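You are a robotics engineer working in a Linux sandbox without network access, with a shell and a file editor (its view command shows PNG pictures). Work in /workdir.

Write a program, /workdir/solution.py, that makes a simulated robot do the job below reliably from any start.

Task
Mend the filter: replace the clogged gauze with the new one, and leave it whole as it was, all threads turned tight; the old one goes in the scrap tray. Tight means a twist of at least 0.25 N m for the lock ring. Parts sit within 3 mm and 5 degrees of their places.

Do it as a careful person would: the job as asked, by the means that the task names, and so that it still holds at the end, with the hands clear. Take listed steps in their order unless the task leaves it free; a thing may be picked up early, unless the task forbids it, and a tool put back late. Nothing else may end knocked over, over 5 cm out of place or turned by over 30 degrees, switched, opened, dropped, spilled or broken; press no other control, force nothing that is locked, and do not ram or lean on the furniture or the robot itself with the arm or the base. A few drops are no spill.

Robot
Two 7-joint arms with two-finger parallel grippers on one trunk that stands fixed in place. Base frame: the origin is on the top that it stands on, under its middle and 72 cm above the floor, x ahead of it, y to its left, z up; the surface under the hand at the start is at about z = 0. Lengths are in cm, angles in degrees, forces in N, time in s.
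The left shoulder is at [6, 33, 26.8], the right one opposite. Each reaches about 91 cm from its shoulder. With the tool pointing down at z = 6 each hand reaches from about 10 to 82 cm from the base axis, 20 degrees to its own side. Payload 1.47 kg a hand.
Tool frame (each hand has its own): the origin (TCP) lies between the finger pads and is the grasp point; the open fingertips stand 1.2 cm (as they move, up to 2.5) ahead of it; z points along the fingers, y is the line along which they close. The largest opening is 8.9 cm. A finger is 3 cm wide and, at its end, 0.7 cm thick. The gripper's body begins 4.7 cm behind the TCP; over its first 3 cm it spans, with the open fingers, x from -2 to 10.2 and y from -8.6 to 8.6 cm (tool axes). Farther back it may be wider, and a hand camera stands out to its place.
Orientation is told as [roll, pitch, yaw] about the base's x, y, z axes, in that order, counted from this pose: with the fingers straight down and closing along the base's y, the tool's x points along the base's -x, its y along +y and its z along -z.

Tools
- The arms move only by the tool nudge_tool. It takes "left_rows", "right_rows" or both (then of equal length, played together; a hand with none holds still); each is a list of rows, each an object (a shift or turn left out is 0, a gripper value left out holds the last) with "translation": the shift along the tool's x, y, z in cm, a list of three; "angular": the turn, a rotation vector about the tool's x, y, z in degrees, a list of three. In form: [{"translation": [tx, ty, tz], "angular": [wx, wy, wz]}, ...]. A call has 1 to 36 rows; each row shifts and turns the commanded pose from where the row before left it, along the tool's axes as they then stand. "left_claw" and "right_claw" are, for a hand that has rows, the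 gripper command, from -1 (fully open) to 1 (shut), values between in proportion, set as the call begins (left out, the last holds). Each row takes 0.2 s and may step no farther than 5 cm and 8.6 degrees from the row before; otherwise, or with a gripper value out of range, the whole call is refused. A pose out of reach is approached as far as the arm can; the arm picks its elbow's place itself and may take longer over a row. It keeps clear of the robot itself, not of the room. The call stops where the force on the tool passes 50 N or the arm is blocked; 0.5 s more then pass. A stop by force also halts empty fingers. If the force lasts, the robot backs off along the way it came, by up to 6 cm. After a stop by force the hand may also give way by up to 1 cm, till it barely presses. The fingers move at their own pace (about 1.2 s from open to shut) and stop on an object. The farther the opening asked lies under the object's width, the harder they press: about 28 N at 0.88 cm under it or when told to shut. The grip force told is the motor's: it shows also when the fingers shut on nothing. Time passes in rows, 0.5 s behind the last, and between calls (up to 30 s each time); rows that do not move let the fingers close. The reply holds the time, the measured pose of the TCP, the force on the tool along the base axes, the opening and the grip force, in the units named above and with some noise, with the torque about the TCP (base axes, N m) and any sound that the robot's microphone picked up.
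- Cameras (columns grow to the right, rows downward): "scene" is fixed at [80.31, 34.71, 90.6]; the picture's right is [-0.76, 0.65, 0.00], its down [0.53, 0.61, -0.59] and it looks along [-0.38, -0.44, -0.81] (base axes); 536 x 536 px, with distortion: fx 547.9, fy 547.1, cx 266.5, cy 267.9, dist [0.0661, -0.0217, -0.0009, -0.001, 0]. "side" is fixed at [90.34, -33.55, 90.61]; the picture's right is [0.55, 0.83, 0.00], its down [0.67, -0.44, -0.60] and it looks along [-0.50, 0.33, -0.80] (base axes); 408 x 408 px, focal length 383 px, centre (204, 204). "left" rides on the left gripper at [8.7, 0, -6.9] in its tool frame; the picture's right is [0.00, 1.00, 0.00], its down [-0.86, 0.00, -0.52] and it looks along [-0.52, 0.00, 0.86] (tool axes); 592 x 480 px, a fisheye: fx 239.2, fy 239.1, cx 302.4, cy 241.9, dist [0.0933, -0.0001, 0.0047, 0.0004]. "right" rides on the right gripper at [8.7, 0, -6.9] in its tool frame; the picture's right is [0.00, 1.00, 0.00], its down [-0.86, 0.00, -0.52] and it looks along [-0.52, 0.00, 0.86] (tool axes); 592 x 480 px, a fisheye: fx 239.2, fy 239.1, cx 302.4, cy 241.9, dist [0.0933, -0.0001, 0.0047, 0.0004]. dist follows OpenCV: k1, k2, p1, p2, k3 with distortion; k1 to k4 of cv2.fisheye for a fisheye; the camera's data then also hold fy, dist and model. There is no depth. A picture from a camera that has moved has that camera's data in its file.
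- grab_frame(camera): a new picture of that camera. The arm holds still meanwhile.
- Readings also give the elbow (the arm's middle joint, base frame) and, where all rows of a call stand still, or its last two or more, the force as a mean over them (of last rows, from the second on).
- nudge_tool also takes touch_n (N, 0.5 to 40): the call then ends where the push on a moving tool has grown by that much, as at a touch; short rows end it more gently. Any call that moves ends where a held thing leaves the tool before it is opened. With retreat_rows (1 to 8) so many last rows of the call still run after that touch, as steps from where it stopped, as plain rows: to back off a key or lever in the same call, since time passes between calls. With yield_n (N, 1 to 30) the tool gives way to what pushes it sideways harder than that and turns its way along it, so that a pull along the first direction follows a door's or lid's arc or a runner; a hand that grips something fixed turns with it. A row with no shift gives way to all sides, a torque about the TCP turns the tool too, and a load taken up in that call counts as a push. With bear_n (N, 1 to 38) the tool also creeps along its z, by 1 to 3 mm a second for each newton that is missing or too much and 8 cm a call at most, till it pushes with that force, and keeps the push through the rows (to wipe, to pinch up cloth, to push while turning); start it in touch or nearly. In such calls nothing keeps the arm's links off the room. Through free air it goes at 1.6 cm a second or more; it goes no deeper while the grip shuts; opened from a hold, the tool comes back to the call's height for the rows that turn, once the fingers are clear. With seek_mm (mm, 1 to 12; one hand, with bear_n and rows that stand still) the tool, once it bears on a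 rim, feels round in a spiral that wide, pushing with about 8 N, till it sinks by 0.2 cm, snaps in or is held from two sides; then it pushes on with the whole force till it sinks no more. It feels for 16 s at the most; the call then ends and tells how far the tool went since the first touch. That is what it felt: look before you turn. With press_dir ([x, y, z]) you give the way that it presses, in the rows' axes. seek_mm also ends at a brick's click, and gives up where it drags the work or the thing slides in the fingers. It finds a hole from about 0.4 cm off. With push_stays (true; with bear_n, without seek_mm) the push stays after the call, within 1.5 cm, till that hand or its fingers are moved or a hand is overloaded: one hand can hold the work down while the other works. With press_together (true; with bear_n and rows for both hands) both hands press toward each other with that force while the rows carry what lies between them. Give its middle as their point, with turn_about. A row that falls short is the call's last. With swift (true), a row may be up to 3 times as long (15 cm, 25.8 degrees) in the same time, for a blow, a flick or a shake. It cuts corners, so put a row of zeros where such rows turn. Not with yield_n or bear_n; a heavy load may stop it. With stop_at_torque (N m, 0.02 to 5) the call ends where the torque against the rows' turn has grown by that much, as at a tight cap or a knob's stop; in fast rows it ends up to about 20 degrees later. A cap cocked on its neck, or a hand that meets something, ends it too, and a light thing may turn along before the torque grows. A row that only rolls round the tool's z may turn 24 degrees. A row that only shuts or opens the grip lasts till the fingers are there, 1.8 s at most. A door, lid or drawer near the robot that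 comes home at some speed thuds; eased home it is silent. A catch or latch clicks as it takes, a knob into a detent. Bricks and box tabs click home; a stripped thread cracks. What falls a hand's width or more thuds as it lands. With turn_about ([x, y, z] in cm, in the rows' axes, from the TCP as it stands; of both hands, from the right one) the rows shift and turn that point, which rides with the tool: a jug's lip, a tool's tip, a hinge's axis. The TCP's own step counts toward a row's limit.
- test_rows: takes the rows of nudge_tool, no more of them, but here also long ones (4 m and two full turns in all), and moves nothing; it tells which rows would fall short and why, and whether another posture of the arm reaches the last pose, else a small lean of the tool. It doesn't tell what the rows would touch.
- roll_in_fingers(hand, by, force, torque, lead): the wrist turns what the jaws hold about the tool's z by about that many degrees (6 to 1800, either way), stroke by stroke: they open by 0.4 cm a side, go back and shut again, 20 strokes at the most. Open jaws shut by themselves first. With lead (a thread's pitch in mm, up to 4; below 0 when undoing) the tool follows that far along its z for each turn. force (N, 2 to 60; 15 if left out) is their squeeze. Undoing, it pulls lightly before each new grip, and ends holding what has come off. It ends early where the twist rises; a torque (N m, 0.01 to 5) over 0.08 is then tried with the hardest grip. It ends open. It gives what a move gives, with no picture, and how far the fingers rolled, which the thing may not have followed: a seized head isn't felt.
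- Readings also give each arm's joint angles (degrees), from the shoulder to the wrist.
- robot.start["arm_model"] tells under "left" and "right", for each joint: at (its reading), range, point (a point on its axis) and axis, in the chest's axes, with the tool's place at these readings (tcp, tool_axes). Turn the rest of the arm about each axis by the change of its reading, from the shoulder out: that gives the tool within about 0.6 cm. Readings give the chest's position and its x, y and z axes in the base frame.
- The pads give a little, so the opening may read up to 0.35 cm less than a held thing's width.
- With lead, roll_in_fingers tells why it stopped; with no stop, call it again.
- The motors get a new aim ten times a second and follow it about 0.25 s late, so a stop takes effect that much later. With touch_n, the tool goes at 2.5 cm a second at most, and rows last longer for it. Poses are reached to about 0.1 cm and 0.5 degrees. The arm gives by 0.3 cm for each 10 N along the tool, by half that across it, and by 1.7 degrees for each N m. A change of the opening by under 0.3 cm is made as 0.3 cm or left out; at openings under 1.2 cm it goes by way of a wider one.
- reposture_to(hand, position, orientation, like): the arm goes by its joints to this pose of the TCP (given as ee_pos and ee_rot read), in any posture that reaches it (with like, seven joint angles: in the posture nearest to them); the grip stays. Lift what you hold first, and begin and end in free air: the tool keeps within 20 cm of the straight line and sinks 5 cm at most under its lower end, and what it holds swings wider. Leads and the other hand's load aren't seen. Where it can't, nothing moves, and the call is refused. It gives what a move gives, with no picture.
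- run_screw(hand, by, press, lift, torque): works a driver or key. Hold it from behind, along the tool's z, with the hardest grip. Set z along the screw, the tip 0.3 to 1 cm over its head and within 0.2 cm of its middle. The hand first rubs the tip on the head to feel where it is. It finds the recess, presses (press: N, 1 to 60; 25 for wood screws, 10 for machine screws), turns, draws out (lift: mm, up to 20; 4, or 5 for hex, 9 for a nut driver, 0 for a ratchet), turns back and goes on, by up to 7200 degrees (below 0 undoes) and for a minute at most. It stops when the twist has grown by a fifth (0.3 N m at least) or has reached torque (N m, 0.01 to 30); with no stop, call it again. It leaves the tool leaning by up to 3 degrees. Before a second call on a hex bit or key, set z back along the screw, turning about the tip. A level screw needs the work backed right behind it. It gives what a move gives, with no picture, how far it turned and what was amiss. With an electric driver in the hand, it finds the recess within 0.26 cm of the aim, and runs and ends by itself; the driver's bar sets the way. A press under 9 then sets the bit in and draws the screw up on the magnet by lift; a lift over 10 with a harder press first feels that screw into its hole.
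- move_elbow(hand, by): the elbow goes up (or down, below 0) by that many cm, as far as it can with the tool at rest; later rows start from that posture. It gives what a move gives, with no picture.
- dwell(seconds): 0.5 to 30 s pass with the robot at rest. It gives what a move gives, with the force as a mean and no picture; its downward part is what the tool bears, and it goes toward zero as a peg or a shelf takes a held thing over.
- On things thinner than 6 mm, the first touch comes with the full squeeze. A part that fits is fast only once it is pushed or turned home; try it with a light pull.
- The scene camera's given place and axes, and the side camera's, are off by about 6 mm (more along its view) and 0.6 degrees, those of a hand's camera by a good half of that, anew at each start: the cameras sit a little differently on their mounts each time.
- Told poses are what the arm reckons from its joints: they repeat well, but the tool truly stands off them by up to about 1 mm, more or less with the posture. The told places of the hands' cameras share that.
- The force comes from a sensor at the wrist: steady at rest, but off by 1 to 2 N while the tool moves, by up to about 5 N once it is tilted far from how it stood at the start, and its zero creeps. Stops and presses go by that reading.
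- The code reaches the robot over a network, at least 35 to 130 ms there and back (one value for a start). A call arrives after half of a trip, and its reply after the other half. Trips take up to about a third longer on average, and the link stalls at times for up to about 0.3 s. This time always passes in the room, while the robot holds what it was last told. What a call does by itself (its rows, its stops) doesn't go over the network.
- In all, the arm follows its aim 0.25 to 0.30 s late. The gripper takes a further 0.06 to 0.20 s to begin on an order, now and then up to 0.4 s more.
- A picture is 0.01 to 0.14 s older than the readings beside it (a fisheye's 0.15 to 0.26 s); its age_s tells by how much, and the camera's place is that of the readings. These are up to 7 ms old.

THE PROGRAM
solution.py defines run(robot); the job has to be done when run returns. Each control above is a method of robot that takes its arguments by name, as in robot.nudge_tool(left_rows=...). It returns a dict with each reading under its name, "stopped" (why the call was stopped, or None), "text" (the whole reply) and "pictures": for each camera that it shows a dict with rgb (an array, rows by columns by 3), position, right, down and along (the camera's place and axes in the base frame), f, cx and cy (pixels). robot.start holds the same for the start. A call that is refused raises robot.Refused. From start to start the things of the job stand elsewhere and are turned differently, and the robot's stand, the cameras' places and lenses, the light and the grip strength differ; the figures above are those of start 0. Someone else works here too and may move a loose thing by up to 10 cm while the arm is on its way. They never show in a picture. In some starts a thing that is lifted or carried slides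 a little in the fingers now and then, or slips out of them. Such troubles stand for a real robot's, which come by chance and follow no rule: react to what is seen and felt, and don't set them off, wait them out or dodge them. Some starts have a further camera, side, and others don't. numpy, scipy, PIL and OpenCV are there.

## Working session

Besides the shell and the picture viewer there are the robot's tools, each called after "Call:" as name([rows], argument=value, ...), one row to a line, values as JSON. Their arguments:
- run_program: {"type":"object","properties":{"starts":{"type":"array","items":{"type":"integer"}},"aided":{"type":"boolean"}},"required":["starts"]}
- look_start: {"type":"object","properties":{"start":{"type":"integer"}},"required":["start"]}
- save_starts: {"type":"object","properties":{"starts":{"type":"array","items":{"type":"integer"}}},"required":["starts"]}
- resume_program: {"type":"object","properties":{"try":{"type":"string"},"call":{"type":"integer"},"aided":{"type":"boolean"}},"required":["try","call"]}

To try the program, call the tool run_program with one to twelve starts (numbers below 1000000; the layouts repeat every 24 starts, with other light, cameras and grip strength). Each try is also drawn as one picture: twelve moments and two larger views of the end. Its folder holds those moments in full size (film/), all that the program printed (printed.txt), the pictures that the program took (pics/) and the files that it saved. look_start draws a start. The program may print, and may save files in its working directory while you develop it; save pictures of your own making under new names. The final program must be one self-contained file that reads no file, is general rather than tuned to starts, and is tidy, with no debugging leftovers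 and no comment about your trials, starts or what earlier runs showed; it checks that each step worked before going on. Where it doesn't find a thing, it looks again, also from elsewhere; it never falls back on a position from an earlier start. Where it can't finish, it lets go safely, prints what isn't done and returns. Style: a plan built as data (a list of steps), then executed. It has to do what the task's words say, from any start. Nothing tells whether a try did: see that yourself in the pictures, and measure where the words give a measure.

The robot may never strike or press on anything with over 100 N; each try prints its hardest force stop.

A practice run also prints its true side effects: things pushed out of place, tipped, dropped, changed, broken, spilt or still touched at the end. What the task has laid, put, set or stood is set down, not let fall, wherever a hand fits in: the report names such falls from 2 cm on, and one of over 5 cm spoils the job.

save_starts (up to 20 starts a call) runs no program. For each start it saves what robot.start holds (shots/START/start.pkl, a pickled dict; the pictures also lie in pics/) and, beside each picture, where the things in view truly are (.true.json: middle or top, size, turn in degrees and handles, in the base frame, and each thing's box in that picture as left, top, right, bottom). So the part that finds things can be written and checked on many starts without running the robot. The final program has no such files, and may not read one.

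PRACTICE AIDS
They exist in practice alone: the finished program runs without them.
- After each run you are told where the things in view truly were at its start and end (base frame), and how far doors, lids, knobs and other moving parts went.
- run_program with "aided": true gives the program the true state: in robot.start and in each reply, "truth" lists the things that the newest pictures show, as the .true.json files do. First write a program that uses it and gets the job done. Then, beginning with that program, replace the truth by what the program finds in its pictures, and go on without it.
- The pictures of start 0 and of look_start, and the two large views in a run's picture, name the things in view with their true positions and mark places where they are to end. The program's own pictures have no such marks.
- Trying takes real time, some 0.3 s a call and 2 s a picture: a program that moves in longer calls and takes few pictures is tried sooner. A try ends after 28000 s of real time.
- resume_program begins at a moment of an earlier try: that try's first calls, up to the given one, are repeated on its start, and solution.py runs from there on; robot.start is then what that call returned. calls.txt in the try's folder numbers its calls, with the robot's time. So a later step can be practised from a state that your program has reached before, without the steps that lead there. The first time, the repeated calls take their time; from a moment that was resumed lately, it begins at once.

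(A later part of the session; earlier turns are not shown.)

```bash
cd /workdir && grep -h "inhand" runs/034_start45/log.txt runs/034_start31/log.txt runs/034_start41/log.txt runs/034_start27/log.txt | cut -c1-150; cat runs/038_start24/printed.txt | head -20; cat runs/039_start28/printed.txt | cut -c1-260 | head -40
```

```text
#89 inhand magnet rod lean 0.0 off [-0.01  0.04  0.45] tilt 0 width 2.39
#94 inhand magnet rod lean 0.0 off [-0.05 -0.01  0.51] tilt 0 width 2.39
#377 inhand canister lean 0.0 off [0.1  0.04 0.02] tilt 1 width 4.28
#382 inhand canister lean 0.0 off [ 0.1  -0.02  0.06] tilt 0 width 4.28
#416 inhand flow baffle lean 0.0 off [ 0.2  -0.04 -0.01] tilt 0 width 3.11
#420 inhand flow baffle lean 0.0 off [0.25 0.02 0.  ] tilt 0 width 3.11
#452 inhand clogged gauze lean 20.0 off [ 0.05 -0.02 -0.  ] tilt 1 width 2.88
#458 inhand clogged gauze lean 20.0 off [ 0.12 -0.04  0.03] tilt 1 width 2.88
#488 inhand new gauze lean 0.0 off [ 0.08 -0.08 -0.1 ] tilt 0 width 2.88
#494 inhand new gauze lean 0.0 off [ 0.06 -0.05 -0.05] tilt 0 width 2.88
#536 inhand flow baffle lean 0.0 off [ 0.17 -0.09  0.06] tilt 0 width 3.11
#540 inhand flow baffle lean 0.0 off [0.19 0.01 0.09] tilt 0 width 3.11
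#573 inhand canister lean 0.0 off [ 0.17 -0.05 -0.12] tilt 0 width 4.28
#578 inhand canister lean 0.0 off [ 0.19 -0.09 -0.09] tilt 0 width 4.28
#708 inhand magnet rod lean 0.0 off [ 0.04 -0.02 -0.03] tilt 2 width 2.39
#714 inhand magnet rod lean 0.0 off [ 0.01 -0.06 -0.02] tilt 2 width 2.39
#88 inhand magnet rod lean 0.0 off [0.21 0.03 0.05] tilt 1 width 2.4
#92 inhand magnet rod lean 0.0 off [ 0.24 -0.   -0.01] tilt 0 width 2.4
#194 inhand canister lean 0.0 off [ 0.12 -0.01 -0.07] tilt 0 width 4.28
#200 inhand canister lean 0.0 off [ 0.17  0.01 -0.04] tilt 0 width 4.28
#228 inhand flow baffle lean 0.0 off [-0.06  0.01 -0.08] tilt 0 width 3.12
#232 inhand flow baffle lean 0.0 off [-0.05 -0.03 -0.02] tilt 0 width 3.12
#266 inhand clogged gauze lean -25.0 off [ 0.24  0.   -0.12] tilt 1 width 2.85
#270 inhand clogged gauze lean -25.0 off [ 0.27  0.03 -0.15] tilt 0 width 2.85
#311 inhand new gauze lean 0.0 off [ 0.16 -0.04  0.03] tilt 0 width 2.88
#314 inhand new gauze lean 0.0 off [ 0.16 -0.    0.27] tilt 1 width 2.85
#382 inhand flow baffle lean 0.0 off [ 0.29 -0.02 -0.08] tilt 0 width 3.15
#386 inhand flow baffle lean 0.0 off [ 0.24 -0.01  0.01] tilt 0 width 3.15
#411 inhand canister lean 0.0 off [ 0.31 -0.06  0.04] tilt 0 width 4.28
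#417 inhand canister lean 0.0 off [0.26 0.03 0.05] tilt 0 width 4.28
#509 inhand magnet rod lean 0.0 off [ 0.1  -0.06 -0.04] tilt 0 width 2.35
#513 inhand magnet rod lean 0.0 off [ 0.11 -0.07  0.02] tilt 0 width 2.35
#83 inhand magnet rod lean 55.0 off [0.07 0.01 0.12] tilt 1 width 2.39
#87 inhand magnet rod lean 55.0 off [-0.03 -0.04  0.14] tilt 0 width 2.39
#288 inhand canister lean 0.0 off [ 0.1  -0.    0.04] tilt 0 width 4.29
#293 inhand canister lean 0.0 off [ 0.18  0.06 -0.06] tilt 0 width 4.29
#321 inhand flow baffle lean 0.0 off [0.1  0.08 0.05] tilt 0 width 3.12
#325 inhand flow baffle lean 0.0 off [ 0.14 -0.08 -0.04] tilt 0 width 3.12
#76 inhand magnet rod lean -25.0 off [ 0.22  0.   -0.08] tilt 0 width 2.35
#80 inhand magnet rod lean -25.0 off [ 0.2  -0.01 -0.12] tilt 0 width 2.35
#187 inhand canister lean 0.0 off [ 0.06 -0.03 -0.01] tilt 1 width 4.32
#192 inhand canister lean 0.0 off [ 0.06 -0.04 -0.02] tilt 0 width 4.32
#219 inhand flow baffle lean 0.0 off [ 0.03 -0.01 -0.1 ] tilt 0 width 3.13
#224 inhand flow baffle lean 0.0 off [ 0.05  0.05 -0.04] tilt 0 width 3.13
#251 inhand clogged gauze lean 0.0 off [ 0.01 -0.    0.08] tilt 0 width 2.89
#255 inhand clogged gauze lean 0.0 off [-0.04 -0.02  0.04] tilt 0 width 2.89
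#288 inhand new gauze lean 0.0 off [ 0.08  0.05 -0.06] tilt 0 width 2.89
#293 inhand new gauze lean 0.0 off [ 0.01 -0.06 -0.04] tilt 0 width 2.89
#319 inhand flow baffle lean 0.0 off [-0.04  0.07  0.  ] tilt 0 width 3.13
#323 inhand flow baffle lean 0.0 off [-0.14  0.01  0.01] tilt 0 width 3.13
#358 inhand canister lean 0.0 off [-0.08  0.04  0.01] tilt 0 width 4.32
#362 inhand canister lean 0.0 off [-0.06  0.02 -0.02] tilt 0 width 4.32
#481 inhand magnet rod lean -25.0 off [ 0.23  0.04 -0.1 ] tilt 1 width 2.35
#487 inhand magnet rod lean -25.0 off [ 0.22  0.   -0.08] tilt 1 width 2.35
#667 inhand magnet rod lean -25.0 off [ 0.05  0.03 -0.07] tilt 3 width 2.35
#736 inhand magnet rod lean -25.0 off [ 0.19 -0.03 -0.14] tilt 1 width 2.35
#741 inhand magnet rod lean -25.0 off [ 0.21 -0.04 -0.15] tilt 0 width 2.35
trial 0 off [ 0.02 -0.04]
    higher False baffle [41.0, -15.1, 13.9] 0 gauze [41.0, -15.0, 10.4] 1 rel 0.0 F [-0.2  0.5 -0.2] w 3.15
    orbit 0.35 False baffle [40.9, -15.1, 13.9] 2 gauze [41.0, -15.0, 9.9] 0 rel 2.0 F [-0.1  0.   0. ] w 3.15
   short 0.37
trial 1 off [-0.03 -0.2 ]
    higher False baffle [40.9, -15.3, 14.1] 2 gauze [41.0, -15.1, 10.6] 1 rel 0.0 F [ 0.   0.4 -0.6] w 3.15
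    orbit 0.35 False baffle [40.9, -15.3, 14.1] 3 gauze [41.0, -15.0, 9.9] 0 rel 0.0 F [-0.2  0.4  0. ] w 3.15
   short 0.73
trial 2 off [0.14 0.09]
    higher False baffle [41.1, -15.0, 13.9] 1 gauze [41.0, -15.0, 9.9] 0 rel -2.0 F [0.  0.4 0.2] w 3.11
   short 0.04
trial 3 off [-0.03  0.06]
    higher False baffle [41.0, -15.1, 14.0] 0 gauze [41.0, -15.0, 9.9] 0 rel 0.0 F [-0.4  0.2 -0.5] w 3.11
   short -0.04
trial 4 off [ 0.02 -0.04]
    higher False baffle [41.1, -15.2, 13.9] 0 gauze [41.0, -15.1, 9.9] 0 rel -1.0 F [-0.6 -0.3  0.1] w 3.11
   short 0.58
trial 5 off [ 0.08 -0.02]
    higher False baffle [41.1, -15.1, 13.9] 0 gauze [41.1, -15.0, 9.9] 0 rel -2.0 F [-0.7  0.   0. ] w 3.11
   short 0.01
    start [('canister', [21.2, 25.0, 19.5], 27.0, 0), ('ock ring', [21.2, 25.0, 15.5], 76.0, 0), ('gauze', [21.0, 25.0, 9.9], -111.0, 0)] F [ 0.1  0.5 -1.1] T [-0.07  0.    0.01]
    clear [('canister', [21.3, 25.0, 19.5], 27.0, 0), ('ock ring', [21.2, 25.0, 15.6], 76.0, 0), ('gauze', [21.0, 25.0, 9.9], -111.0, 0)] F [ 0.   0.6 -1.2] T [-0.08  0.    0.01]
    at 3.9 [('canister', [21.3, 25.1, 15.2], 27.0, 0), ('ock ring', [21.2, 25.1, 11.3], 76.0, 0), ('gauze', [21.0, 25.0, 9.9], -111.0, 0)] F [ 0.   0.5 -0.9] T [-0.06 -0.01  0.02]
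    at 2.89 [('canister', [21.3, 25.1, 14.2], 27.0, 0), ('ock ring', [21.2, 25.1, 10.3], 76.0, 0), ('gauze', [21.0, 25.0, 9.9], -111.0, 1)] F [ 0.   0.4 -1.1] T [-0.07 -0.01  0.02]
    blocked 2.37 [('canister', [21.3, 25.1, 13.7], 27.0, 0), ('ock ring', [21.2, 25.1, 9.7], 76.0, 0), ('gauze', [21.0, 25.1, 9.9], -111.0, 1)] F [0.  0.5 0.3] T [-0.1  -0.02  0.01]
    up [('canister', [21.2, 25.0, 14.2], 32.0, 0), ('ock ring', [21.2, 25.0, 10.3], 81.0, 0), ('gauze', [21.0, 25.0, 9.9], -111.0, 0)] F [ 0.1  0.4 -1.2] T [-0.05  0.01  0.02]
    twist 5 blocked 2.34 [('canister', [21.2, 25.1, 13.7], 32.0, 0), ('ock ring', [21.2, 25.0, 9.7], 81.0, 0), ('gauze', [21.0, 25.0, 9.9], -109.0, 0)] F [-0.2  0.5  0.7] T [-0.1  -0.04  0.01]
    up [('canister', [21.3, 25.1, 14.2], 38.0, 0), ('ock ring', [21.2, 25.0, 10.2], 87.0, 0), ('gauze', [21.1, 25.0, 10.4], -103.0, 0)] F [ 0.   0.6 -1.4] T [-0.09  0.01  0.03]
    twist 11 blocked 2.83 [('canister', [21.3, 25.2, 14.2], 38.0, 0), ('ock ring', [21.3, 25.1, 10.2], 87.0, 0), ('gauze', [21.0, 25.0, 9.9], -103.0, 1)] F [-0.1  0.5  0.2] T [-0.08 -0.01  0.01]
    up [('canister', [21.2, 25.0, 14.7], 16.0, 1), ('ock ring', [21.2, 25.0, 10.7], 65.0, 1), ('gauze', [21.0, 24.9, 9.9], -124.0, 0)] F [ 0.2  0.4 -1.2] T [-0.05  0.02  0.01]
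    twist -11 blocked 0.43 [('canister', [21.1, 25.0, 11.7], 16.0, 1), ('ock ring', [21.0, 25.0, 7.9], 69.0, 0), ('gauze', [21.0, 25.0, 9.9], -124.0, 0)] F [-0.4  0.3 -1. ] T [-0.07  0.06  0.02]
    out [('canister', [21.2, 25.0, 11.8], 16.0, 2), ('ock ring', [21.0, 25.0, 7.9], 71.0, 0), ('gauze', [21.0, 25.0, 9.9], -124.0, 0)] F [-0.3  0.9 -2.2] T [-0.04 -0.05 -0.01]
    off [0. 0.] blocked 3.44 [('canister', [21.0, 25.0, 11.3], 21.0, 0), ('ock ring', [21.0, 25.0, 7.9], 73.0, 0), ('gauze', [21.0, 24.9, 9.9], -124.0, 0)] F [0.1 0.7 0.4] T [-0.09  0.    0.01]
None
    off [0.2 0. ] blocked 3.46 [('canister', [21.0, 25.0, 11.3], 22.0, 0), ('ock ring', [21.0, 25.0, 7.9], 73.0, 0), ('gauze', [21.0, 24.9, 9.9], -124.0, 0)] F [-0.2  0.4  0.4] T [-0.05  0.01  0.02]
None
    off [-0.2  0. ] blocked 3.5 [('canister', [21.0, 25.0, 11.3], 22.0, 0), ('ock ring', [21.0, 25.0, 7.9], 73.0, 0), ('gauze', [21.0, 24.9, 9.9], -124.0, 0)] F [0.1 0.4 0. ] T [-0.1   0.01  0.01]
None
    off [0.  0.2] blocked 3.59 [('canister', [21.0, 25.0, 11.3], 22.0, 0), ('ock ring', [21.0, 25.0, 7.9], 73.0, 0), ('gauze', [21.0, 24.9, 9.9], -124.0, 0)] F [0.1 0.  0.2] T [-0.05  0.02  0.01]
None
    off [ 0.  -0.2] blocked 3.61 [('canister', [21.0, 25.0, 11.3], 22.0, 0), ('ock ring', [21.0, 25.0, 7.9], 73.0, 0), ('gauze', [21.0, 24.9, 9.9], -124.0, 0)] F [0.2 0.2 0.1] T [-0.05  0.04  0.02]
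None
    off [0.4 0. ] blocked 3.59 [('canister', [21.0, 25.0, 11.3], 22.0, 0), ('ock ring', [21.0, 25.0, 7.9], 73.0, 0), ('gauze', [21.0, 24.9, 9.9], -124.0, 0)] F [0.  1.  0.1] T [-0.11  0.    0.01]
None
    off [-0.4  0. ] blocked 3.57 [('canister', [21.0, 25.0, 11.3], 22.0, 0), ('ock ring', [21.0, 25.0, 7.9], 73.0, 0), ('gauze', [21.0, 24.9, 9.9], -124.0, 0)] F [0.2 0.  0.2] T [-0.07  0.02  0.01]
None
    off [0.  0.4] blocked 3.59 [('canister', [21.0, 25.0, 11.3], 22.0, 0), ('ock ring', [21.0, 25.0, 7.9], 73.0, 0), ('gauze', [21.0, 24.9, 9.9], -124.0, 0)] F [ 0.5 -0.1  0.3] T [-0.07  0.07  0.01]
None
    off [ 0.  -0.4] blocked 3.59 [('canister', [21.0, 25.0, 11.3], 22.0, 0), ('ock ring', [21.0, 25.0, 7.9], 73.0, 0), ('gauze', [21.0, 24.9, 9.9], -124.0, 0)] F [0.3 0.2 0.4] T [-0.04  0.05  0.02]
None
```

```bash
cd /workdir && for p in "canister" "magnet rod" "flow baffle" "new gauze" "clogged gauze"; do echo "== $p"; for r in runs/034_*; do echo -n "${r##*start}: "; grep -h " put $p " $r/log.txt | awk '{printf "%s ", $NF}'; echo; done; done | cut -c1-260; tail -22 runs/034_start41/log.txt | cut -c1-220
```

```text
== canister
24: 0.04 
26: 0.04 0.09 
27: 0.0 0.41 0.62 0.08 
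28: -0.03 2.46 2.45 2.45 2.44 2.45 2.45 2.42 2.45 2.47 2.45 2.45 2.45 2.43 0.68 0.78 0.8 0.86 0.74 0.74 0.98 0.96 0.89 0.8 0.82 0.63 0.36 
29: 0.04 0.11 
31: -0.02 0.07 
33: -0.03 0.42 0.21 
36: 0.07 0.58 0.84 0.88 0.46 0.74 0.74 0.81 0.78 0.73 0.68 0.69 0.74 0.75 0.77 0.81 0.89 0.87 0.91 0.91 0.9 0.85 0.83 0.81 0.85 0.89 0.94 0.97 0.92 0.95 1.02 1.01 0.97 0.95 0.97 1.0 0.98 0.97 0.98 0.96 0.98 0.93 0.96 0.94 0.93 0.95 0.91 0.91 0.94 0.93 0.93 0.9
38: -0.04 
39: 0.02 
41: 0.01 
45: 0.03 -0.05 
== magnet rod
24: 0.0 
26: -0.01 1.07 0.7 -0.01 
27: 0.0 4.19 4.27 4.24 4.15 4.18 4.11 4.11 4.23 4.44 4.29 4.31 4.38 4.38 4.38 4.31 4.21 4.3 4.27 4.36 4.43 4.4 4.4 4.42 4.4 4.39 4.38 4.34 4.36 4.39 4.29 4.38 2.47 2.44 2.47 2.48 2.48 2.48 2.44 -0.02 4.1 4.17 4.27 4.26 4.2 -0.04 
28: -0.1 0.0 
29: 0.03 0.04 
31: 0.01 0.01 
33: 2.5 2.5 2.5 2.47 2.46 -0.01 -0.04 
36: -0.05 
38: 0.05 
39: -0.03 
41: 1.62 1.98 1.54 1.63 1.8 1.88 1.61 1.33 -0.38 
45: 0.45 0.44 0.45 0.44 0.46 0.44 0.42 0.44 0.44 0.42 0.42 0.43 0.42 0.41 0.43 0.42 0.41 0.42 0.4 0.41 0.41 0.4 0.4 0.4 0.41 0.38 0.06 
== flow baffle
24: 0.07 
26: 0.02 0.55 0.03 
27: -0.03 0.02 
28: -0.01 0.69 0.7 0.72 0.72 0.0 
29: -0.02 0.03 
31: -0.02 -0.04 
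33: -0.03 0.01 
36: 0.02 -0.05 
38: -0.02 
39: 0.0 
41: 0.49 0.33 
45: 0.04 0.06 
== new gauze
24: 
26: -0.01 
27: -0.05 
28: -0.02 
29: 1.18 1.2 1.2 1.17 1.17 1.18 1.16 1.17 1.15 1.17 1.06 0.98 1.16 1.17 1.15 1.15 1.14 1.14 1.12 1.15 1.13 1.05 -0.08 
31: 1.17 1.2 1.24 1.23 1.23 0.25 
33: 0.01 
36: 1.12 1.12 0.22 
38: 
39: 
41: 
45: -0.05 
== clogged gauze
24: 
26: 0.01 
27: 0.04 
28: 0.03 
29: -0.03 
31: 0.02 
33: -0.02 
36: -0.02 
38: 
39: -0.01 
41: 
45: -0.02 
#293 t496 measure canister None expected [23. 12.] 0.0 true None error None found [23. 12.] score 0.00
#299 t504 put canister [0. 0.] short 0.01
   took right option -150.0 slack 4.4 [ 68.  -0.   5. 128.   0.  53.  43.] strain 10
#305 t511 measure canister canister expected [23. 12.] 7.8 true [23.2 12.1  7.8  0. ] error [-0.18 -0.02] found [23.02 12.08] score 0.48
#305 t511 STEP set the flow baffle aside
#305 t511 hold right flow baffle 0.0
   took right option -150.0 slack 3.0 [ 75.  -0.  14. 117.   0.  63.  59.] strain 28
#309 t516 measure filter baffle expected [ 8.81 15.04] 13.9 true [ 9.  15.  13.9  0. ] error [-0.17  0.04] found [ 8.83 15.04] score 0.47
#321 inhand flow baffle lean 0.0 off [0.1  0.08 0.05] tilt 0 width 3.12
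   took right option 30.0 slack 2.5 [  76.   21.   24.  112.  -11.   49. -104.] strain 57
#325 inhand flow baffle lean 0.0 off [ 0.14 -0.08 -0.04] tilt 0 width 3.12
#325 t543 measure flow baffle None expected [-4. 18.] 0.0 true None error None found [-4. 18.] score 0.00
#337 t555 put flow baffle [0. 0.] short 0.49
#343 t562 put flow baffle [0.13 0.  ] short 0.33
   took right option 30.0 slack 2.5 [  78.   21.   22.  113.  -10.   48. -104.] strain 52
#349 t568 measure flow baffle baffle expected [-4. 18.] 1.8 true [-3.9 17.9  6.9  0. ] error None found None score 0.16
#353 t570 STEP set the flow baffle aside
#353 t570 hold left flow baffle 55.0
#360 t585 STEP set the flow baffle aside
#360 t585 hold left flow baffle 55.0
#361 t587 STEP set the flow baffle aside
#361 t587 hold left flow baffle 55.0
```

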